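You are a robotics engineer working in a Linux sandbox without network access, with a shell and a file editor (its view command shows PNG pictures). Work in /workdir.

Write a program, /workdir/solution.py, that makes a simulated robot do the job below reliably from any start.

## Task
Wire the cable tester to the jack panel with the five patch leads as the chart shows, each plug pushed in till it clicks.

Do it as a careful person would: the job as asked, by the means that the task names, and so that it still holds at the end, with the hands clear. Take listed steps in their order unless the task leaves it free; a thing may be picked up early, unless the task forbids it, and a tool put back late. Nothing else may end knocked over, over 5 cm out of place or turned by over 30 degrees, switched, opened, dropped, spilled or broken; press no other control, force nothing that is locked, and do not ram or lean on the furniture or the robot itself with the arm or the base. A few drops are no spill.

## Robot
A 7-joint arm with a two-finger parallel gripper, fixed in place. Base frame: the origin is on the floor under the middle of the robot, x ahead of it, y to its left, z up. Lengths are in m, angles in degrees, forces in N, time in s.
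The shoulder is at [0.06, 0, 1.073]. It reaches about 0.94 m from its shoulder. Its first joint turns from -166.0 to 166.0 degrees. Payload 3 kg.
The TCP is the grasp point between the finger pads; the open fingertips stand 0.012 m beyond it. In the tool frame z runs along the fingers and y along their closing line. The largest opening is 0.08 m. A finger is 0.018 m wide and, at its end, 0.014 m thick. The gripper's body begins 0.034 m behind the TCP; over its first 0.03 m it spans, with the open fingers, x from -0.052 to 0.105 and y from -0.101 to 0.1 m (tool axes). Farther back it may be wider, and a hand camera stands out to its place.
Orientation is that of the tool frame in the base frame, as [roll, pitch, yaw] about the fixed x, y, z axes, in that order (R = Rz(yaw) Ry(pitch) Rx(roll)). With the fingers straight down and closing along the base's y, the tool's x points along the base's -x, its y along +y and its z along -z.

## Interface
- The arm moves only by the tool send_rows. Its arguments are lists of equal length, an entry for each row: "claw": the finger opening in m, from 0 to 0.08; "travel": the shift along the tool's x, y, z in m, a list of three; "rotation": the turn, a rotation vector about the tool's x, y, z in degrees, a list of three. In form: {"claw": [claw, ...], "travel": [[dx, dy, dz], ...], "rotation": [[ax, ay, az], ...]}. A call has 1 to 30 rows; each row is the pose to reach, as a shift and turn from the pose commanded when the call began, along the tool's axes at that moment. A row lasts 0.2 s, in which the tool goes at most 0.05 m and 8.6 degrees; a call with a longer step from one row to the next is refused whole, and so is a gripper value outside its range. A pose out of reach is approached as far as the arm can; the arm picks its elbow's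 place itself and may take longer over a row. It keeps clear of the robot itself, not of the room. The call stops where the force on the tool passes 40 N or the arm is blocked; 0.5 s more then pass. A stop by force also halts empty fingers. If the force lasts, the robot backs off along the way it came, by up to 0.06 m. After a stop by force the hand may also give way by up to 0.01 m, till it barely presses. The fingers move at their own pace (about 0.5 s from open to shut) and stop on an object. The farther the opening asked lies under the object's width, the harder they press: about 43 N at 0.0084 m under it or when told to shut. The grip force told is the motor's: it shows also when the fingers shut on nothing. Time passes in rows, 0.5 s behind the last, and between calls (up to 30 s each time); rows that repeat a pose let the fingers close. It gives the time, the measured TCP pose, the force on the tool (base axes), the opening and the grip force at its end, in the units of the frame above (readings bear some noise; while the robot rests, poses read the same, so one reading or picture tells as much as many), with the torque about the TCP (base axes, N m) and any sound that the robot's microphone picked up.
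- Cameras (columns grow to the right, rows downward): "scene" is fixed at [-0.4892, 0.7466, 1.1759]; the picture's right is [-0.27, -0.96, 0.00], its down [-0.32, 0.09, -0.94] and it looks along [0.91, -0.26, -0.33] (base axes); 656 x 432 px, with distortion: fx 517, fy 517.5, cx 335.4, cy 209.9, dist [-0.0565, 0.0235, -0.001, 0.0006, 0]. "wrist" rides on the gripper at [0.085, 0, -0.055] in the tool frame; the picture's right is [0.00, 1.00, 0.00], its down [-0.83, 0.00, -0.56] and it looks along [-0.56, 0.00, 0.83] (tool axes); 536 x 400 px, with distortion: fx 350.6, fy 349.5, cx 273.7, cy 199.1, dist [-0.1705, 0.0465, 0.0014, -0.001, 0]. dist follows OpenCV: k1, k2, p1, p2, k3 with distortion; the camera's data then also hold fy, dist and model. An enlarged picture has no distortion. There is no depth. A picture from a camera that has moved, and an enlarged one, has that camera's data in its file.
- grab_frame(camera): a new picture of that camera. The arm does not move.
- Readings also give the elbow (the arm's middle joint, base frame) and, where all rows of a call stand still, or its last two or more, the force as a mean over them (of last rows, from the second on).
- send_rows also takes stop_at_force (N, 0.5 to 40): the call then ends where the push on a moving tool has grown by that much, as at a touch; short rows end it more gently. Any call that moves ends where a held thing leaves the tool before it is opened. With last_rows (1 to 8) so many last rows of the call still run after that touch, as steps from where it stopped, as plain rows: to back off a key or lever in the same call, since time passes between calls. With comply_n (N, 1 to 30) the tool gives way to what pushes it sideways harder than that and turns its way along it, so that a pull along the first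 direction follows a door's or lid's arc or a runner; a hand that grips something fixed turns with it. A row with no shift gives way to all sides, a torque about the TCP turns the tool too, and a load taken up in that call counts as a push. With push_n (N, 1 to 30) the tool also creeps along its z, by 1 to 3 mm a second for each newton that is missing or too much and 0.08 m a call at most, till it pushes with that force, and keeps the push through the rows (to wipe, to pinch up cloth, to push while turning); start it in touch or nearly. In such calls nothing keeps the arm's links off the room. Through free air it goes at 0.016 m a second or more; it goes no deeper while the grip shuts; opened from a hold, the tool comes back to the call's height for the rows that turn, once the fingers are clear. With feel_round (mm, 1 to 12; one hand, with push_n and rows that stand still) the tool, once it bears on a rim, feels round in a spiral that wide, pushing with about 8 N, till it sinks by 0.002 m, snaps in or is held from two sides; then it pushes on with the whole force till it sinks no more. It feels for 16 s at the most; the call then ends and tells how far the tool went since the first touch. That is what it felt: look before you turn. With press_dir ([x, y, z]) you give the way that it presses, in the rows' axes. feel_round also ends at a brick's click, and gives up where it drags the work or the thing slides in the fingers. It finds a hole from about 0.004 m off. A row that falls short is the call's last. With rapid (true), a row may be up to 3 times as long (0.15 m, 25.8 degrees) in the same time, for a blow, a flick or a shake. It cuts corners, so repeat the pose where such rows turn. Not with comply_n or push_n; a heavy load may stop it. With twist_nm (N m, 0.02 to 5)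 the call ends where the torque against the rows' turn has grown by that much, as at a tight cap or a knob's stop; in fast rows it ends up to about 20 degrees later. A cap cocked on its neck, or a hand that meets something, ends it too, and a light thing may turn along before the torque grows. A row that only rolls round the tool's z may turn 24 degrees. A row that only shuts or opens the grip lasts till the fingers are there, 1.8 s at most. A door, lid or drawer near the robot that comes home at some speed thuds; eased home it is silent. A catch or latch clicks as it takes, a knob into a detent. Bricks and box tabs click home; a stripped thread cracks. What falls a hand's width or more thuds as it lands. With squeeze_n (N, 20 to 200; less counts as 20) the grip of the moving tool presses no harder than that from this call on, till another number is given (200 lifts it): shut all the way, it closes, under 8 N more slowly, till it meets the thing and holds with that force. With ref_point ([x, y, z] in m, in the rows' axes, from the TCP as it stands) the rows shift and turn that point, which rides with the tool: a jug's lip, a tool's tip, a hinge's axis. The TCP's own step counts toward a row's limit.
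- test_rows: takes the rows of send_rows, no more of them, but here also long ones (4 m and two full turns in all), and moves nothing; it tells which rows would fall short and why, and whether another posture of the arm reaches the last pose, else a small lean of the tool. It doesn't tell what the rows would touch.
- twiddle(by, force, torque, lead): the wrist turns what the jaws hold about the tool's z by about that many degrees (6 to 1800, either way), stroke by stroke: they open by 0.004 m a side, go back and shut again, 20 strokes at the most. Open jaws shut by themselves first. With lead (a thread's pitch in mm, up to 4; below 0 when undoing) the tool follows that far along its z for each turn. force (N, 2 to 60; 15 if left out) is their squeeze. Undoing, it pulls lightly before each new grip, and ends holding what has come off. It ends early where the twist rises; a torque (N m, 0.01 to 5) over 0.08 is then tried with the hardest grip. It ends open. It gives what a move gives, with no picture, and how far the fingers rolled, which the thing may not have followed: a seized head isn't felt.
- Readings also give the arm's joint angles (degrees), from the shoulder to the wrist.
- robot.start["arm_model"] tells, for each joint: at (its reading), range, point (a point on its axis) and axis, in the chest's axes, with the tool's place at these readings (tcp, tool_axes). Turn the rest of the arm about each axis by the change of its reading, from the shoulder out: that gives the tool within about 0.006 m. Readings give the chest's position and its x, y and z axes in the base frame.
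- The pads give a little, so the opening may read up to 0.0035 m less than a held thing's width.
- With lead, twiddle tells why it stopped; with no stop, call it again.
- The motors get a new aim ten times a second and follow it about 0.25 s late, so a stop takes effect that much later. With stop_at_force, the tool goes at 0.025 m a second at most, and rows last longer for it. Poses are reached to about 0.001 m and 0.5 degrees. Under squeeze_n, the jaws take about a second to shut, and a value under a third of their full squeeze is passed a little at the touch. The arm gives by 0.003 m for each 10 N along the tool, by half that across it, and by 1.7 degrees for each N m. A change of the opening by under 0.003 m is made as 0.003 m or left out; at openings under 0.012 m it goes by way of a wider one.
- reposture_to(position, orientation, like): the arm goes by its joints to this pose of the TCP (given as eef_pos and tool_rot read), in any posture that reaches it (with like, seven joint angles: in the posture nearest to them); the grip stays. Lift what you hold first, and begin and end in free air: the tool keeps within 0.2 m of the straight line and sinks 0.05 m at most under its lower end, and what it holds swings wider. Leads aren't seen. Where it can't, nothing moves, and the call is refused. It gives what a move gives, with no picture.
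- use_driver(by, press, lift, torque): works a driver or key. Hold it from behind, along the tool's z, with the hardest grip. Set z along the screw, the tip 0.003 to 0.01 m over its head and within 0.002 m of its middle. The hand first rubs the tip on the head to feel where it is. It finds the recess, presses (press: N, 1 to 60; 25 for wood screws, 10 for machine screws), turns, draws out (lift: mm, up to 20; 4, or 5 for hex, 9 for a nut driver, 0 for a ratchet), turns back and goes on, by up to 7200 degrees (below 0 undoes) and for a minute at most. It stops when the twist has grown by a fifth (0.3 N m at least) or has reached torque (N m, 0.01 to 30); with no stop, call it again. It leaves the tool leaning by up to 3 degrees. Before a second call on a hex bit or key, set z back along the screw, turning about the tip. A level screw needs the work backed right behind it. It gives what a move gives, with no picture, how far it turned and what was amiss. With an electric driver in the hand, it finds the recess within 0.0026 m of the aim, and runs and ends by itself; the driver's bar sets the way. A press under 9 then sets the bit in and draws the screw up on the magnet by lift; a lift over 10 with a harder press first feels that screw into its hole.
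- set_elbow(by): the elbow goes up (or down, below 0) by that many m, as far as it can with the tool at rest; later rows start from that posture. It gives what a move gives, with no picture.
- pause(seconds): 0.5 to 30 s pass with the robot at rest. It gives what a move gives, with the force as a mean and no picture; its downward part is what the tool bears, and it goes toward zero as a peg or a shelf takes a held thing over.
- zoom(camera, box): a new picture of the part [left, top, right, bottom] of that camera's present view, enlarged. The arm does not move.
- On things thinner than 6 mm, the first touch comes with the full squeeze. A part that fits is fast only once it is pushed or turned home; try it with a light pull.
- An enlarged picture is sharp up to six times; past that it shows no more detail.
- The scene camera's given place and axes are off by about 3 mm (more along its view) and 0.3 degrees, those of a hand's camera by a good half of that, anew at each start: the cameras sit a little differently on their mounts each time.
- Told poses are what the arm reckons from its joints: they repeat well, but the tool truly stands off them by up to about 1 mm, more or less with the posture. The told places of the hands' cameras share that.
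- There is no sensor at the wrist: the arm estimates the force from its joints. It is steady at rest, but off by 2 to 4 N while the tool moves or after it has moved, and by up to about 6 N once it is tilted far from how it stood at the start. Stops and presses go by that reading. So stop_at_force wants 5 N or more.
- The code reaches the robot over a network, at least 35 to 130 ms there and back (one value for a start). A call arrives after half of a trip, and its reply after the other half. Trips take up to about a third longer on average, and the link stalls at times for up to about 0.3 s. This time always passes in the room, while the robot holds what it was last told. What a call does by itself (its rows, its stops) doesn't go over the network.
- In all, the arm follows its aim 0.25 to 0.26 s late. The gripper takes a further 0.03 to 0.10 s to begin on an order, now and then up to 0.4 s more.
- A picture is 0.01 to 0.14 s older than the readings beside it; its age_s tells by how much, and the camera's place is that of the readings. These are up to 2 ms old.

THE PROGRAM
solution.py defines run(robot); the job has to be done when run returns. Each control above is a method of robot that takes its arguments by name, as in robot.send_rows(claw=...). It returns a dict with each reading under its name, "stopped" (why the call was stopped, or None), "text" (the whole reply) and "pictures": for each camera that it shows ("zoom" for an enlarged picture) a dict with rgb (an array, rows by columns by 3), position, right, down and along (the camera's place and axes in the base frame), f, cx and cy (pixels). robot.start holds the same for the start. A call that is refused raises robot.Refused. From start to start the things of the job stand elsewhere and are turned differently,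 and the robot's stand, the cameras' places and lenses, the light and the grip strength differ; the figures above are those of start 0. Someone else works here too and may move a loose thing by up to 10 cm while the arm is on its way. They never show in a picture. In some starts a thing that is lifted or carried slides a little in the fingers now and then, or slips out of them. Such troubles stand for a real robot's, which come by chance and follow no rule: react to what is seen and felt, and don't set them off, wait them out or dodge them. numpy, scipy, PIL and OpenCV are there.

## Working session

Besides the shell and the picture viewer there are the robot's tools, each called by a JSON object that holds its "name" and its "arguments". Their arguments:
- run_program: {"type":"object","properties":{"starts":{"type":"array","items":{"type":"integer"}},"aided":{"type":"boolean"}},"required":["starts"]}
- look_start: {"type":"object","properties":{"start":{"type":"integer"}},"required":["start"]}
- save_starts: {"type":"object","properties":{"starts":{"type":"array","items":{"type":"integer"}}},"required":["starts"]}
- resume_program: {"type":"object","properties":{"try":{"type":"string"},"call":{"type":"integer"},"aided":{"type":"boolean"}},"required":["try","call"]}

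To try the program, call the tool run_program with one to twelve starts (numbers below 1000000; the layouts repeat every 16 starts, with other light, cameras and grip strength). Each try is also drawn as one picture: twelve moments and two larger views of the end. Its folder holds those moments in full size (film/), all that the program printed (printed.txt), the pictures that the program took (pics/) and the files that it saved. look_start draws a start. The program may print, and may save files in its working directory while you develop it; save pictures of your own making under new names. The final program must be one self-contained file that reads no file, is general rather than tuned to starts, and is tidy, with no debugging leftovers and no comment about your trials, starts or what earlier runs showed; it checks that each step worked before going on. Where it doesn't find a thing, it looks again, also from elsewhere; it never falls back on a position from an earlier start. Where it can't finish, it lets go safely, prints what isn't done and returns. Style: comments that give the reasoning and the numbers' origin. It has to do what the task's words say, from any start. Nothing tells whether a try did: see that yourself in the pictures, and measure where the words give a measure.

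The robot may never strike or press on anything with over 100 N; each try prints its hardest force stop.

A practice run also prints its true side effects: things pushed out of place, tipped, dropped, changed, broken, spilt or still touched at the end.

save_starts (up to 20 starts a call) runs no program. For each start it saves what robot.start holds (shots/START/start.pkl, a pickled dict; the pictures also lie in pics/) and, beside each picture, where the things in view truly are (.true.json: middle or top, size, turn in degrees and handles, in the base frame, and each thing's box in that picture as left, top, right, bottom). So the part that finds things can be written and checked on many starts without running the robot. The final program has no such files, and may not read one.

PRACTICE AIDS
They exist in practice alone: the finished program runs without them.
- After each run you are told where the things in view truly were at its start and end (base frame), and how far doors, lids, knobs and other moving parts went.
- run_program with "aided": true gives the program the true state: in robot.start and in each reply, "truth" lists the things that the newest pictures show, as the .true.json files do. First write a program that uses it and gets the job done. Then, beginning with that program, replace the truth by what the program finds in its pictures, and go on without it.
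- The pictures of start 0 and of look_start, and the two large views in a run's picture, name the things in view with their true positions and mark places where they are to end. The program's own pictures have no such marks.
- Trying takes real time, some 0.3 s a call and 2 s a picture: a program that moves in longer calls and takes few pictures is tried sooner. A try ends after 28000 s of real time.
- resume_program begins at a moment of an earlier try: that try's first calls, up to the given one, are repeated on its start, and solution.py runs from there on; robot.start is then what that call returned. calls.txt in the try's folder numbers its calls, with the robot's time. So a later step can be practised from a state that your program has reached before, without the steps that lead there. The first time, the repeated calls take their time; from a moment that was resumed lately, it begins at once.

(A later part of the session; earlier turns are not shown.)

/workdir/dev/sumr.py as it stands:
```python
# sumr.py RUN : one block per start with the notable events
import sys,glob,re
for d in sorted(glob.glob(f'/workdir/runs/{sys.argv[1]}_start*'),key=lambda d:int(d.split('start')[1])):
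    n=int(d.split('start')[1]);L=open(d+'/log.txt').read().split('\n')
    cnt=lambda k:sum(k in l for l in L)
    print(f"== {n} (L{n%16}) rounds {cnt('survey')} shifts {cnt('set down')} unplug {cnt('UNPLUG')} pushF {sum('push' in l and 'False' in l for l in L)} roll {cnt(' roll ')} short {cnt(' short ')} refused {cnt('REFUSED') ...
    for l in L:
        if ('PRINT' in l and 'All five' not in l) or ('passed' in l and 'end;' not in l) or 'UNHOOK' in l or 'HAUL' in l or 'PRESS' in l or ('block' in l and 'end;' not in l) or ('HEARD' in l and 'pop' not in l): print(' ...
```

{"name": "run_program", "arguments": {"starts": [125,126,127,128,129,130,131,132,133,134,135,136]}}

```text
start 125: the program ran to its end; ended at 850 s after 373 calls; force stops 0; side effects: none; picture: runs/072_start125/film.png
truly, at the start (base frame, m): red patch lead middle [0.224, 0.561, 0.743]; red patch plug middle [0.148, 0.453, 0.746], turned 136.0 degrees; red patch plug middle [0.115, 0.485, 0.746], turned 133.0 degrees; yellow patch lead middle [0.317, 0.565, 0.744]; yellow patch plug middle [0.275, 0.435, 0.746], turned 156.0 degrees; yellow patch plug middle [0.264, 0.456, 0.746], turned 169.0 degrees; white patch lead middle [0.327, 0.233, 0.743]; white patch plug middle [0.435, 0.154, 0.746], turned -138.0 degrees; white patch plug middle [0.394, 0.117, 0.746], turned -138.0 degrees; blue patch lead middle [0.634, 0.073, 0.744]; blue patch plug middle [0.582, 0.033, 0.746], turned 175.0 degrees; blue patch plug middle [0.526, 0.038, 0.746], turned 175.0 degrees; grey patch lead middle [0.88, 0.114, 0.743]; grey patch plug middle [0.889, -0.019, 0.746], turned 172.0 degrees; grey patch plug middle [0.834, -0.011, 0.746], turned 172.0 degrees
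truly, at the end (base frame, m): red patch lead middle [0.443, 0.179, 0.767]; red patch plug middle [0.618, 0.114, 0.785], turned -46.0 degrees; red patch plug middle [0.382, 0.35, 0.785], turned -44.0 degrees; yellow patch lead middle [0.376, 0.201, 0.763]; yellow patch plug middle [0.356, 0.375, 0.785], turned -45.0 degrees; yellow patch plug middle [0.541, 0.19, 0.785], turned -45.0 degrees; white patch lead middle [0.38, 0.18, 0.756]; white patch plug middle [0.407, 0.325, 0.785], turned -44.0 degrees; white patch plug middle [0.516, 0.216, 0.785], turned -46.0 degrees; blue patch lead middle [0.468, 0.135, 0.758]; blue patch plug middle [0.643, 0.089, 0.785], turned 134.0 degrees; blue patch plug middle [0.433, 0.299, 0.785], turned -45.0 degrees; grey patch lead middle [0.432, 0.143, 0.764]; grey patch plug middle [0.567, 0.165, 0.785], turned -45.0 degrees; grey patch plug middle [0.458, 0.274, 0.785], turned -45.0 degrees
All five leads are wired as the chart shows.

start 126: the program ran to its end; ended at 776 s after 341 calls; force stops 0; side effects: none; picture: runs/072_start126/film.png
truly, at the start (base frame, m): red patch lead middle [0.601, 0.381, 0.743]; red patch plug middle [0.51, 0.283, 0.746], turned 125.0 degrees; red patch plug middle [0.478, 0.329, 0.746], turned 125.0 degrees; yellow patch lead middle [0.58, 0.196, 0.743]; yellow patch plug middle [0.459, 0.142, 0.746], turned 102.0 degrees; yellow patch plug middle [0.447, 0.197, 0.746], turned 102.0 degrees; white patch lead middle [0.473, -0.169, 0.743]; white patch plug middle [0.495, -0.301, 0.746], turned 178.0 degrees; white patch plug middle [0.439, -0.299, 0.746], turned 178.0 degrees; blue patch lead middle [0.629, -0.37, 0.743]; blue patch plug middle [0.534,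 -0.455, 0.746], turned 128.0 degrees; blue patch plug middle [0.499, -0.411, 0.746], turned 128.0 degrees; grey patch lead middle [0.53, -0.558, 0.743]; grey patch plug middle [0.403, -0.516, 0.746], turned 60.0 degrees; grey patch plug middle [0.431, -0.468, 0.746], turned 60.0 degrees
truly, at the end (base frame, m): red patch lead middle [0.433, -0.138, 0.77]; red patch plug middle [0.517, -0.306, 0.785], turned -90.0 degrees; red patch plug middle [0.517, 0.028, 0.785], turned -89.0 degrees; yellow patch lead middle [0.409, -0.065, 0.758]; yellow patch plug middle [0.517, 0.064, 0.785], turned -89.0 degrees; yellow patch plug middle [0.517, -0.197, 0.785], turned -92.0 degrees; white patch lead middle [0.395, -0.089, 0.759]; white patch plug middle [0.517, -0.008, 0.785], turned -89.0 degrees; white patch plug middle [0.517, -0.162, 0.785], turned -91.0 degrees; blue patch lead middle [0.417, -0.188, 0.766]; blue patch plug middle [0.517, -0.044, 0.785], turned -90.0 degrees; blue patch plug middle [0.517, -0.342, 0.785], turned -90.0 degrees; grey patch lead middle [0.409, -0.157, 0.759]; grey patch plug middle [0.517, -0.234, 0.785], turned -91.0 degrees; grey patch plug middle [0.517, -0.08, 0.785], turned -90.0 degrees
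All five leads are wired as the chart shows.

start 127: the program ran to its end; ended at 1084 s after 511 calls; force stops 0; side effects: none; picture: runs/072_start127/film.png
truly, at the start (base frame, m): red patch lead middle [0.254, 0.492, 0.743]; red patch plug middle [0.189, 0.37, 0.746], turned 119.0 degrees; red patch plug middle [0.162, 0.419, 0.746], turned 119.0 degrees; yellow patch lead middle [0.42, 0.514, 0.743]; yellow patch plug middle [0.308, 0.436, 0.746], turned 104.0 degrees; yellow patch plug middle [0.295, 0.49, 0.746], turned 104.0 degrees; white patch lead middle [0.457, 0.243, 0.743]; white patch plug middle [0.548, 0.14, 0.746], turned -165.0 degrees; white patch plug middle [0.494, 0.126, 0.746], turned -165.0 degrees; blue patch lead middle [0.697, 0.07, 0.745]; blue patch plug middle [0.625, 0.047, 0.746], turned 156.0 degrees; blue patch plug middle [0.573, 0.07, 0.746], turned 156.0 degrees; grey patch lead middle [0.763, -0.013, 0.743]; grey patch plug middle [0.67, -0.108, 0.746], turned 124.0 degrees; grey patch plug middle [0.639, -0.062, 0.746], turned 124.0 degrees
truly, at the end (base frame, m): red patch lead middle [0.437, 0.175, 0.77]; red patch plug middle [0.618, 0.114, 0.785], turned -46.0 degrees; red patch plug middle [0.382, 0.35, 0.785], turned -44.0 degrees; yellow patch lead middle [0.381, 0.197, 0.767]; yellow patch plug middle [0.356, 0.376, 0.785], turned -45.0 degrees; yellow patch plug middle [0.541, 0.19, 0.785], turned -45.0 degrees; white patch lead middle [0.409, 0.169, 0.757]; white patch plug middle [0.407, 0.325, 0.785], turned -45.0 degrees; white patch plug middle [0.515, 0.216, 0.785], turned -47.0 degrees; blue patch lead middle [0.489, 0.178, 0.786]; blue patch plug middle [0.433, 0.299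, 0.785], turned -44.0 degrees; blue patch plug middle [0.643, 0.089, 0.785], turned -45.0 degrees; grey patch lead middle [0.429, 0.13, 0.758]; grey patch plug middle [0.458, 0.273, 0.785], turned -44.0 degrees; grey patch plug middle [0.567, 0.165, 0.785], turned -45.0 degrees
Trying again, as the fingers did not get down beside the blue plug.
Trying again, as the fingers did not get down beside the blue plug.
Trying again, as the fingers did not get down beside the blue plug.
All five leads are wired as the chart shows.

start 128: the program ran to its end; ended at 919 s after 446 calls; force stops 0; side effects: none; picture: runs/072_start128/film.png
truly, at the start (base frame, m): red patch lead middle [0.281, 0.787, 0.743]; red patch plug middle [0.161, 0.729, 0.746], turned 104.0 degrees; red patch plug middle [0.148, 0.784, 0.746], turned 104.0 degrees; yellow patch lead middle [0.3, 0.542, 0.796]; yellow patch plug middle [0.229, 0.469, 0.747], turned 127.0 degrees; yellow patch plug middle [0.195, 0.514, 0.747], turned 127.0 degrees; white patch lead middle [0.272, 0.456, 0.743]; white patch plug middle [0.353, 0.428, 0.746], turned -118.0 degrees; white patch plug middle [0.327, 0.378, 0.746], turned -118.0 degrees; blue patch lead middle [0.58, 0.277, 0.744]; blue patch plug middle [0.523, 0.228, 0.746], turned 172.0 degrees; blue patch plug middle [0.468, 0.235, 0.746], turned 172.0 degrees; grey patch lead middle [0.681, 0.231, 0.743]; grey patch plug middle [0.635, 0.121, 0.746], turned 165.0 degrees; grey patch plug middle [0.581, 0.136, 0.746], turned 165.0 degrees
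truly, at the end (base frame, m): red patch lead middle [0.368, 0.38, 0.774]; red patch plug middle [0.547, 0.326, 0.785], turned -46.0 degrees; red patch plug middle [0.311, 0.562, 0.785], turned -46.0 degrees; yellow patch lead middle [0.353, 0.465, 0.764]; yellow patch plug middle [0.471, 0.402, 0.785], turned -44.0 degrees; yellow patch plug middle [0.285, 0.588, 0.785], turned -45.0 degrees; white patch lead middle [0.314, 0.426, 0.757]; white patch plug middle [0.336, 0.537, 0.785], turned -45.0 degrees; white patch plug middle [0.445, 0.428, 0.785], turned -46.0 degrees; blue patch lead middle [0.415, 0.35, 0.782]; blue patch plug middle [0.572, 0.301, 0.785], turned -46.0 degrees; blue patch plug middle [0.362, 0.511, 0.785], turned -44.0 degrees; grey patch lead middle [0.366, 0.355, 0.759]; grey patch plug middle [0.496, 0.377, 0.785], turned -45.0 degrees; grey patch plug middle [0.387, 0.486, 0.785], turned -44.0 degrees
All five leads are wired as the chart shows.

start 129: the program ran to its end; ended at 786 s after 368 calls; force stops 0; side effects: none; picture: runs/072_start129/film.png
truly, at the start (base frame, m): red patch lead middle [0.203, 0.663, 0.743]; red patch plug middle [0.15, 0.541, 0.746], turned 145.0 degrees; red patch plug middle [0.104, 0.573, 0.746], turned 145.0 degrees; yellow patch lead middle [0.352, 0.525, 0.766]; yellow patch plug middle [0.263, 0.517, 0.746], turned 122.0 degrees; yellow patch plug middle [0.233, 0.564, 0.746], turned 122.0 degrees; white patch lead middle [0.355, 0.359, 0.743]; white patch plug middle [0.476, 0.304, 0.746], turned -126.0 degrees; white patch plug middle [0.443, 0.259, 0.746], turned -126.0 degrees; blue patch lead middle [0.639, 0.265, 0.743]; blue patch plug middle [0.587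, 0.151, 0.746], turned 156.0 degrees; blue patch plug middle [0.536, 0.174, 0.746], turned 156.0 degrees; grey patch lead middle [0.817, 0.199, 0.743]; grey patch plug middle [0.755, 0.081, 0.746], turned 140.0 degrees; grey patch plug middle [0.712, 0.117, 0.746], turned 140.0 degrees
truly, at the end (base frame, m): red patch lead middle [0.365, 0.38, 0.763]; red patch plug middle [0.311, 0.562, 0.785], turned -44.0 degrees; red patch plug middle [0.547, 0.326, 0.785], turned -46.0 degrees; yellow patch lead middle [0.346, 0.469, 0.757]; yellow patch plug middle [0.471, 0.403, 0.785], turned -45.0 degrees; yellow patch plug middle [0.285, 0.588, 0.785], turned 135.0 degrees; white patch lead middle [0.313, 0.407, 0.757]; white patch plug middle [0.445, 0.428, 0.785], turned -47.0 degrees; white patch plug middle [0.336, 0.537, 0.785], turned -44.0 degrees; blue patch lead middle [0.392, 0.339, 0.762]; blue patch plug middle [0.362, 0.511, 0.785], turned -45.0 degrees; blue patch plug middle [0.572, 0.301, 0.785], turned -45.0 degrees; grey patch lead middle [0.354, 0.345, 0.76]; grey patch plug middle [0.387, 0.486, 0.785], turned -45.0 degrees; grey patch plug middle [0.496, 0.377, 0.785], turned -45.0 degrees
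All five leads are wired as the chart shows.

start 130: the program ran to its end; ended at 712 s after 340 calls; force stops 0; side effects: none; picture: runs/072_start130/film.png
truly, at the start (base frame, m): red patch lead middle [0.719, 0.385, 0.743]; red patch plug middle [0.608, 0.311, 0.746], turned 112.0 degrees; red patch plug middle [0.587, 0.363, 0.746], turned 112.0 degrees; yellow patch lead middle [0.552, 0.184, 0.743]; yellow patch plug middle [0.469, 0.076, 0.746], turned 112.0 degrees; yellow patch plug middle [0.448, 0.128, 0.746], turned 112.0 degrees; white patch lead middle [0.395, -0.022, 0.743]; white patch plug middle [0.452, -0.143, 0.746], turned -167.0 degrees; white patch plug middle [0.398, -0.156, 0.746], turned -167.0 degrees; blue patch lead middle [0.594, -0.386, 0.743]; blue patch plug middle [0.461, -0.383, 0.746], turned 77.0 degrees; blue patch plug middle [0.474, -0.329, 0.746], turned 77.0 degrees; grey patch lead middle [0.537, -0.493, 0.743]; grey patch plug middle [0.411, -0.537, 0.746], turned 97.0 degrees; grey patch plug middle [0.405, -0.481, 0.746], turned 97.0 degrees; wiring chart middle [0.813, -0.087, 0.873], turned -100.0 degrees
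truly, at the end (base frame, m): red patch lead middle [0.426, -0.087, 0.774]; red patch plug middle [0.517, -0.256, 0.785], turned -90.0 degrees; red patch plug middle [0.517, 0.078, 0.785], turned -89.0 degrees; yellow patch lead middle [0.425, -0.048, 0.767]; yellow patch plug middle [0.517, 0.114, 0.785], turned -90.0 degrees; yellow patch plug middle [0.517, -0.148, 0.785], turned -90.0 degrees; white patch lead middle [0.396, -0.033, 0.757]; white patch plug middle [0.517, 0.042, 0.785], turned -90.0 degrees; white patch plug middle [0.517, -0.112, 0.785], turned -90.0 degrees; blue patch lead middle [0.415, -0.143, 0.766]; blue patch plug middle [0.517, 0.006, 0.785], turned -89.0 degrees; blue patch plug middle [0.517, -0.292, 0.785], turned -91.0 degrees; grey patch lead middle [0.395, -0.109, 0.759]; grey patch plug middle [0.517, -0.03, 0.785], turned -90.0 degrees; grey patch plug middle [0.517, -0.184, 0.785], turned -90.0 degrees
All five leads are wired as the chart shows.

start 131: the program ran to its end; ended at 705 s after 345 calls; force stops 0; side effects: none; picture: runs/072_start131/film.png
truly, at the start (base frame, m): red patch lead middle [0.245, 0.556, 0.743]; red patch plug middle [0.186, 0.438, 0.746], turned 144.0 degrees; red patch plug middle [0.141, 0.47, 0.746], turned 139.0 degrees; yellow patch lead middle [0.343, 0.578, 0.744]; yellow patch plug middle [0.344, 0.442, 0.746], turned 172.0 degrees; yellow patch plug middle [0.294, 0.459, 0.746], turned 171.0 degrees; white patch lead middle [0.416, 0.141, 0.743]; white patch plug middle [0.547, 0.111, 0.746], turned -115.0 degrees; white patch plug middle [0.523, 0.061, 0.746], turned -115.0 degrees; blue patch lead middle [0.774, 0.028, 0.743]; blue patch plug middle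 [0.67, -0.052, 0.746], turned 119.0 degrees; blue patch plug middle [0.643, -0.003, 0.746], turned 119.0 degrees; grey patch lead middle [0.824, -0.06, 0.743]; grey patch plug middle [0.722, -0.147, 0.746], turned 118.0 degrees; grey patch plug middle [0.696, -0.097, 0.746], turned 118.0 degrees
truly, at the end (base frame, m): red patch lead middle [0.473, 0.137, 0.773]; red patch plug middle [0.653, 0.079, 0.785], turned -45.0 degrees; red patch plug middle [0.417, 0.315, 0.785], turned -44.0 degrees; yellow patch lead middle [0.407, 0.169, 0.763]; yellow patch plug middle [0.392, 0.34, 0.785], turned -44.0 degrees; yellow patch plug middle [0.576, 0.155, 0.785], turned -46.0 degrees; white patch lead middle [0.412, 0.147, 0.758]; white patch plug middle [0.442, 0.289, 0.785], turned -44.0 degrees; white patch plug middle [0.551, 0.181, 0.785], turned -46.0 degrees; blue patch lead middle [0.5, 0.087, 0.765]; blue patch plug middle [0.468, 0.264, 0.785], turned -44.0 degrees; blue patch plug middle [0.678, 0.053, 0.785], turned -45.0 degrees; grey patch lead middle [0.463, 0.097, 0.757]; grey patch plug middle [0.493, 0.238, 0.785], turned -44.0 degrees; grey patch plug middle [0.602, 0.13, 0.785], turned -45.0 degrees
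All five leads are wired as the chart shows.

start 132: the program ran to its end; ended at 1001 s after 459 calls; force stops 1, the hardest at 40 N; side effects: none; picture: runs/072_start132/film.png
truly, at the start (base frame, m): red patch lead middle [0.297, 0.478, 0.743]; red patch plug middle [0.188, 0.401, 0.746], turned 114.0 degrees; red patch plug middle [0.166, 0.452, 0.746], turned 114.0 degrees; yellow patch lead middle [0.31, 0.413, 0.745]; yellow patch plug middle [0.292, 0.279, 0.747], turned 155.0 degrees; yellow patch plug middle [0.241, 0.303, 0.746], turned 155.0 degrees; white patch lead middle [0.342, 0.307, 0.743]; white patch plug middle [0.436, 0.212, 0.746], turned -147.0 degrees; white patch plug middle [0.389, 0.182, 0.746], turned -147.0 degrees; blue patch lead middle [0.758, 0.095, 0.744]; blue patch plug middle [0.712, -0.028, 0.746], turned 145.0 degrees; blue patch plug middle [0.663, 0.0, 0.746], turned 147.0 degrees; grey patch lead middle [0.801, 0.003, 0.744]; grey patch plug middle [0.813, -0.132, 0.746], turned 174.0 degrees; grey patch plug middle [0.758, -0.12, 0.746], turned 173.0 degrees
truly, at the end (base frame, m): red patch lead middle [0.441, 0.174, 0.77]; red patch plug middle [0.617, 0.114, 0.785], turned -47.0 degrees; red patch plug middle [0.382, 0.35, 0.785], turned -44.0 degrees; yellow patch lead middle [0.375, 0.203, 0.762]; yellow patch plug middle [0.356, 0.376, 0.785], turned -44.0 degrees; yellow patch plug middle [0.541, 0.19, 0.785], turned -46.0 degrees; white patch lead middle [0.374, 0.187, 0.756]; white patch plug middle [0.407, 0.325, 0.785], turned -45.0 degrees; white patch plug middle [0.516, 0.216, 0.785], turned -46.0 degrees; blue patch lead middle [0.464, 0.128, 0.777]; blue patch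 plug middle [0.643, 0.088, 0.785], turned -45.0 degrees; blue patch plug middle [0.433, 0.299, 0.785], turned -45.0 degrees; grey patch lead middle [0.435, 0.142, 0.763]; grey patch plug middle [0.567, 0.165, 0.785], turned -46.0 degrees; grey patch plug middle [0.458, 0.274, 0.785], turned -44.0 degrees
Trying again, as the blue plug lay on its side.
All five leads are wired as the chart shows.

start 133: the program ran to its end; ended at 742 s after 347 calls; force stops 0; side effects: none; picture: runs/072_start133/film.png
truly, at the start (base frame, m): red patch lead middle [0.387, 0.663, 0.743]; red patch plug middle [0.267, 0.606, 0.746], turned 103.0 degrees; red patch plug middle [0.254, 0.661, 0.746], turned 103.0 degrees; yellow patch lead middle [0.377, 0.498, 0.743]; yellow patch plug middle [0.266, 0.423, 0.746], turned 110.0 degrees; yellow patch plug middle [0.247, 0.475, 0.746], turned 110.0 degrees; white patch lead middle [0.399, 0.178, 0.743]; white patch plug middle [0.524, 0.133, 0.746], turned -122.0 degrees; white patch plug middle [0.495, 0.085, 0.746], turned -122.0 degrees; blue patch lead middle [0.823, 0.113, 0.743]; blue patch plug middle [0.76, -0.004, 0.746], turned 140.0 degrees; blue patch plug middle [0.717, 0.032, 0.746], turned 139.0 degrees; grey patch lead middle [0.743, -0.032, 0.743]; grey patch plug middle [0.656, -0.062, 0.746], turned 141.0 degrees; grey patch plug middle [0.613, -0.026, 0.746], turned 141.0 degrees
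truly, at the end (base frame, m): red patch lead middle [0.439, 0.174, 0.773]; red patch plug middle [0.618, 0.114, 0.785], turned -45.0 degrees; red patch plug middle [0.382, 0.35, 0.785], turned -45.0 degrees; yellow patch lead middle [0.372, 0.203, 0.765]; yellow patch plug middle [0.356, 0.375, 0.785], turned -44.0 degrees; yellow patch plug middle [0.541, 0.19, 0.785], turned -45.0 degrees; white patch lead middle [0.374, 0.186, 0.757]; white patch plug middle [0.407, 0.325, 0.785], turned -45.0 degrees; white patch plug middle [0.515, 0.216, 0.785], turned -46.0 degrees; blue patch lead middle [0.465, 0.122, 0.763]; blue patch plug middle [0.433, 0.299, 0.785], turned -45.0 degrees; blue patch plug middle [0.643, 0.089, 0.785], turned -45.0 degrees; grey patch lead middle [0.409, 0.171, 0.76]; grey patch plug middle [0.458, 0.274, 0.785], turned -45.0 degrees; grey patch plug middle [0.567, 0.165, 0.785], turned -46.0 degrees
All five leads are wired as the chart shows.

start 134: the program ran to its end; ended at 766 s after 368 calls; force stops 0; side effects: none; picture: runs/072_start134/film.png
truly, at the start (base frame, m): red patch lead middle [0.187, 0.616, 0.743]; red patch plug middle [0.163, 0.484, 0.746], turned 158.0 degrees; red patch plug middle [0.111, 0.505, 0.746], turned 158.0 degrees; yellow patch lead middle [0.366, 0.491, 0.743]; yellow patch plug middle [0.275, 0.39, 0.746], turned 120.0 degrees; yellow patch plug middle [0.247, 0.439, 0.746], turned 120.0 degrees; white patch lead middle [0.397, 0.303, 0.743]; white patch plug middle [0.5, 0.216, 0.746], turned -145.0 degrees; white patch plug middle [0.454, 0.184, 0.746], turned -145.0 degrees; blue patch lead middle [0.745, 0.041, 0.744]; blue patch plug middle [0.622, -0.01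, 0.746], turned 101.0 degrees; blue patch plug middle [0.612, 0.045, 0.746], turned 100.0 degrees; grey patch lead middle [0.837, 0.022, 0.744]; grey patch plug middle [0.842, -0.111, 0.746], turned 170.0 degrees; grey patch plug middle [0.787, -0.101, 0.747], turned 170.0 degrees
truly, at the end (base frame, m): red patch lead middle [0.44, 0.176, 0.772]; red patch plug middle [0.617, 0.114, 0.785], turned -46.0 degrees; red patch plug middle [0.382, 0.35, 0.785], turned -44.0 degrees; yellow patch lead middle [0.38, 0.198, 0.766]; yellow patch plug middle [0.356, 0.376, 0.785], turned -45.0 degrees; yellow patch plug middle [0.541, 0.19, 0.785], turned -44.0 degrees; white patch lead middle [0.381, 0.179, 0.758]; white patch plug middle [0.407, 0.325, 0.785], turned -45.0 degrees; white patch plug middle [0.515, 0.216, 0.785], turned -46.0 degrees; blue patch lead middle [0.465, 0.122, 0.764]; blue patch plug middle [0.433, 0.299, 0.785], turned -44.0 degrees; blue patch plug middle [0.643, 0.089, 0.785], turned -46.0 degrees; grey patch lead middle [0.428, 0.134, 0.756]; grey patch plug middle [0.458, 0.274, 0.785], turned -44.0 degrees; grey patch plug middle [0.566, 0.165, 0.785], turned -47.0 degrees
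All five leads are wired as the chart shows.

start 135: the program ran to its end; ended at 846 s after 390 calls; force stops 0; side effects: none; picture: runs/072_start135/film.png
truly, at the start (base frame, m): red patch lead middle [0.204, 0.548, 0.743]; red patch plug middle [0.167, 0.42, 0.746], turned 152.0 degrees; red patch plug middle [0.117, 0.446, 0.746], turned 152.0 degrees; yellow patch lead middle [0.364, 0.515, 0.743]; yellow patch plug middle [0.261, 0.431, 0.746], turned 117.0 degrees; yellow patch plug middle [0.236, 0.481, 0.746], turned 117.0 degrees; white patch lead middle [0.498, 0.179, 0.743]; white patch plug middle [0.569, 0.062, 0.746], turned -170.0 degrees; white patch plug middle [0.514, 0.052, 0.746], turned -170.0 degrees; blue patch lead middle [0.762, 0.02, 0.746]; blue patch plug middle [0.662, -0.076, 0.747], turned 123.0 degrees; blue patch plug middle [0.639, -0.017, 0.747], turned 122.0 degrees; grey patch lead middle [0.759, -0.011, 0.743]; grey patch plug middle [0.769, -0.143, 0.746], turned 170.0 degrees; grey patch plug middle [0.713, -0.137, 0.746], turned 173.0 degrees; wiring chart middle [0.662, 0.546, 0.873], turned -44.0 degrees
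truly, at the end (base frame, m): red patch lead middle [0.434, 0.168, 0.764]; red patch plug middle [0.382, 0.35, 0.785], turned -44.0 degrees; red patch plug middle [0.617, 0.114, 0.785], turned -47.0 degrees; yellow patch lead middle [0.372, 0.205, 0.762]; yellow patch plug middle [0.356, 0.375, 0.785], turned -45.0 degrees; yellow patch plug middle [0.541, 0.19, 0.785], turned -45.0 degrees; white patch lead middle [0.385, 0.177, 0.756]; white patch plug middle [0.407, 0.324, 0.785], turned -44.0 degrees; white patch plug middle [0.515, 0.216, 0.785], turned -46.0 degrees; blue patch lead middle [0.469, 0.129, 0.776]; blue patch plug middle [0.643, 0.088, 0.785], turned -45.0 degrees; blue patch plug middle [0.433, 0.299, 0.785], turned -45.0 degrees; grey patch lead middle [0.444, 0.138, 0.763]; grey patch plug middle [0.567, 0.165, 0.785], turned -45.0 degrees; grey patch plug middle [0.458, 0.274, 0.785], turned -45.0 degrees
Trying again, as the blue plug lay on its side.
Trying again, as the blue plug lay on its side.
All five leads are wired as the chart shows.

start 136: the program ran to its end; ended at 683 s after 310 calls; force stops 0; side effects: none; picture: runs/072_start136/film.png
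truly, at the start (base frame, m): red patch lead middle [0.73, 0.358, 0.743]; red patch plug middle [0.615, 0.291, 0.746], turned 108.0 degrees; red patch plug middle [0.598, 0.344, 0.746], turned 108.0 degrees; yellow patch lead middle [0.504, 0.162, 0.744]; yellow patch plug middle [0.391, 0.081, 0.747], turned 103.0 degrees; yellow patch plug middle [0.388, 0.129, 0.746], turned 102.0 degrees; white patch lead middle [0.448, 0.036, 0.743]; white patch plug middle [0.462, -0.097, 0.746], turned 174.0 degrees; white patch plug middle [0.406, -0.091, 0.746], turned 174.0 degrees; blue patch lead middle [0.52, -0.407, 0.743]; blue patch plug middle [0.386, -0.401, 0.746], turned 68.0 degrees; blue patch plug middle [0.407, -0.349, 0.746], turned 68.0 degrees; grey patch lead middle [0.692, -0.419, 0.743]; grey patch plug middle [0.568, -0.469, 0.746], turned 124.0 degrees
truly, at the end (base frame, m): red patch lead middle [0.435, -0.088, 0.771]; red patch plug middle [0.517, -0.256, 0.785], turned -91.0 degrees; red patch plug middle [0.517, 0.078, 0.785], turned -89.0 degrees; yellow patch lead middle [0.41, -0.026, 0.763]; yellow patch plug middle [0.517, 0.114, 0.785], turned -89.0 degrees; yellow patch plug middle [0.517, -0.148, 0.785], turned -91.0 degrees; white patch lead middle [0.409, -0.032, 0.757]; white patch plug middle [0.517, -0.112, 0.785], turned -90.0 degrees; white patch plug middle [0.517, 0.042, 0.785], turned -89.0 degrees; blue patch lead middle [0.415, -0.147, 0.761]; blue patch plug middle [0.517, 0.006, 0.785], turned -89.0 degrees; blue patch plug middle [0.517, -0.292, 0.785], turned -90.0 degrees; grey patch lead middle [0.406, -0.107, 0.767]; grey patch plug middle [0.517, -0.184, 0.785], turned -90.0 degrees; grey patch plug middle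 [0.517, -0.03, 0.785], turned -90.0 degrees
All five leads are wired as the chart shows.
```

```bash
cd /workdir && python dev/sumr.py 072; grep -n -B8 -A3 "did not get down" runs/072_start127/log.txt | cut -c1-190 | head -70; grep -n -B8 -A6 "passed" runs/072_start132/log.txt | cut -c1-220 | head -40
```

```text
== 125 (L13) rounds 14 shifts 2 unplug 1 pushF 3 roll 0 short 3 refused 2 [849s #60 c373] end; real 1228 cpu 123 r
== 126 (L14) rounds 13 shifts 2 unplug 0 pushF 0 roll 0 short 4 refused 0 [776s #57 c341] end; real 1050 cpu 110 r
== 127 (L15) rounds 21 shifts 6 unplug 1 pushF 1 roll 0 short 3 refused 0 [1084s #88 c511] end; real 1547 cpu 180 
    [502s #42 c238] PRINT Trying again, as the fingers did not get down beside the blue plug.
    [538s #46 c257] PRINT Trying again, as the fingers did not get down beside the blue plug.
    [621s #54 c300] PRINT Trying again, as the fingers did not get down beside the blue plug.
== 128 (L0) rounds 18 shifts 6 unplug 1 pushF 0 roll 0 short 0 refused 3 [919s #77 c446] end; real 1279 cpu 145 r
== 129 (L1) rounds 13 shifts 1 unplug 1 pushF 1 roll 2 short 7 refused 0 [786s #60 c368] end; real 1137 cpu 137 r
== 130 (L2) rounds 13 shifts 2 unplug 0 pushF 0 roll 0 short 2 refused 2 [712s #57 c340] end; real 1020 cpu 107 r
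== 131 (L3) rounds 13 shifts 2 unplug 0 pushF 1 roll 0 short 1 refused 2 [705s #57 c345] end; real 1027 cpu 107 r
== 132 (L4) rounds 17 shifts 5 unplug 0 pushF 0 roll 1 short 1 refused 2 [1001s #77 c459] end; real 1400 cpu 183 
    [584s #46 c267] STOPPED send_rows [] stopped in row 1: the force on the tool passed its limit at 40 N (the readings are from after the stop); the comm
    [588s #46 c269] PRINT Trying again, as the blue plug lay on its side.
== 133 (L5) rounds 13 shifts 2 unplug 0 pushF 0 roll 0 short 4 refused 2 [741s #57 c347] end; real 1046 cpu 108 r
== 134 (L6) rounds 14 shifts 3 unplug 0 pushF 1 roll 0 short 7 refused 2 [765s #61 c368] end; real 1101 cpu 122 r
== 135 (L7) rounds 14 shifts 2 unplug 0 pushF 0 roll 3 short 3 refused 0 [846s #63 c390] end; real 1181 cpu 121 r
    [612s #48 c289] PRINT Trying again, as the blue plug lay on its side.
    [696s #52 c327] PRINT Trying again, as the blue plug lay on its side.
== 136 (L8) rounds 12 shifts 1 unplug 0 pushF 0 roll 0 short 1 refused 0 [683s #53 c310] end; real 944 cpu 100 re
44-[435s #38 c210]   w 0.0137 F 33.7 dz 0.1 [49,45,-42,126,10,29,104]
45-[435s #38 c210]  lay tester -1.0 0.28
46-[466s #38 c219]   push 30 4 True [22.2 -0.5  1. ] [46,24,1,132,132,-1,-131] 
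47-[471s #38 c222]   short [-208.   57.   83.] 25 [-2,11,56,125,164,-33,-169]
48-[483s #41 c229] survey 3 seated wP wT gP gT bT  | r[-132,186]h163 r[-117,240]h163 y[-3,148]h148 y[27,195]h148 b[-144,-210]h-24
49-[494s #42 c232]  close blue sc 0.91 moved [-0.7  0.3]
50-[494s #42 c232]  take blue 0 0 skew 0 cord twist -53
51-[499s #42 c238] STOPPED send_rows ['stop_at_force'] stopped in row 9: the force on the tool changed by as much as was asked; the commanded pose now lies on the row's line, as far alo [1.5
52:[502s #42 c238] PRINT Trying again, as the fingers did not get down beside the blue plug.
53-[514s #45 c247] survey 3 seated wP wT gP gT bT  | r[-131,186]h163 r[-117,239]h163 y[26,196]h148 y[-1,148]h148 b[-144,-209]h-24
54-[527s #46 c251]  close blue sc 0.9 moved [ 0.7 -0.3]
55-[527s #46 c251]  take blue 0 0 skew 0 cord twist -23
56:[538s #46 c257] PRINT Trying again, as the fingers did not get down beside the blue plug.
57-[552s #49 c266] survey 3 seated wP wT gP gT bT  | r[-116,240]h163 r[-132,186]h163 y[-2,148]h148 y[27,196]h148 b[-147,-211]h-26
58-[564s #50 c270]  close blue sc 0.89 moved [ 0.7 -0.2]
59-[564s #50 c270]  take blue 0 0 skew 0 cord twist -75
60-[578s #50 c278]   w 0.003 F 33.8 dz 0.1 [13,19,-1,161,-10,0,84]
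61-[579s #50 c279]  set down [-186, -183, -31]
62-[595s #53 c290] survey 3 seated wP wT gP gT bT  | r[-132,185]h163 r[-116,239]h163 y[-3,148]h148 y[26,195]h150 b[-147,-210]h-24
63-[607s #54 c293]  close blue sc 0.88 moved [1.7 0.2]
64-[607s #54 c293]  take blue 180 0 skew 0 cord twist 132
65:[621s #54 c300] PRINT Trying again, as the fingers did not get down beside the blue plug.
66-[636s #57 c310] survey 3 seated wP wT gP gT bT  | r[-117,240]h163 r[-132,185]h163 y[-2,148]h148 y[27,196]h148 b[-146,-209]h-24
67-[636s #57 c310]  UNPLUG blue tester
68-[653s #57 c315] HEARD ['heard: pop']
45-[508s #42 c223]  take grey 0 25 skew 0  twist 34
46-[519s #42 c232]   w 0.0133 F 36.5 dz 0.3 [110,31,-47,150,122,35,-136]
47-[531s #42 c237]   push 30 4 True [21.5 -1.4  2. ] [74,41,-52,132,101,35,-103] 
48-[548s #45 c247] survey 3 seated wT wP yP yT gT gP  | r[-112,208]h157 r[-92,259]h159 b[-127,-437]h139 b[-68,-397]h114
49-[564s #46 c251]  close blue sc 0.93 moved [0.1 0.7]
50-[564s #46 c251]  take blue 0 25 skew 0  twist 190
51-[574s #46 c258]   w 0.0122 F 35.4 dz 0.2 [-11,47,6,94,-10,64,-183]
52-[577s #46 c260]  take blue 0 25 skew 0  twist 191 roll -20.0
53:[584s #46 c267] STOPPED send_rows [] stopped in row 1: the force on the tool passed its limit at 40 N (the readings are from after the stop); the commanded pose is now [0.3, 1.4, 1.3] [0.6441, -0.0678, 0.7636]
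54-[585s #46 c267]   w 0.0122 F 35.3 dz 1.9 [-19,50,11,89,3,71,-200]
55-[588s #46 c269] PRINT Trying again, as the blue plug lay on its side.
56-[605s #49 c279] survey 3 seated wT wP yP yT gT gP  | r[-111,208]h159 r[-91,260]h158 b[-80,-405]h118 b[-127,-439]h122
57-[618s #50 c282]  close red sc 0.94 moved [-0.4  1. ]
58-[618s #50 c282]  take red 0 0 skew 0 cord twist 127
59-[627s #50 c288]   w 0.003 F 35.5 dz 0.6 [79,28,-4,137,7,14,-132]
--
87-[924s #70 c422]   push 30 4 True [25.7 -0.   1. ] [60,29,-32,148,-49,-25,40] 
88-[945s #73 c432] survey 3 seated wT wP yP yT gT gP rT rP bT  | b[-112,226]h60
89-[960s #74 c436]  close blue sc 0.92 moved [-0.5  0.9]
90-[960s #74 c436]  take blue 0 25 skew 0  twist 33
91-[970s #74 c443]   w 0.0133 F 36.3 dz 0.5 [111,28,-31,144,119,26,-138]
92-[985s #74 c449]   push 30 4 True [21.8 -0.2  1.9] [56,44,-48,122,90,39,-103] 
93-[1001s #77 c459] survey 3 seated wT wP yP yT gT gP rT rP bT bP  | 
94-[1001s #77 c459] PRINT All five leads are wired as the chart shows.
95:[1001s #77 c459] end; real 1400 cpu 183 repostures 54 {'stopped in row #: it sank and bears again, or is held from two sides; the commanded pose i': 10, 'stopped in row #: the force on the tool passed its limit at # N
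```

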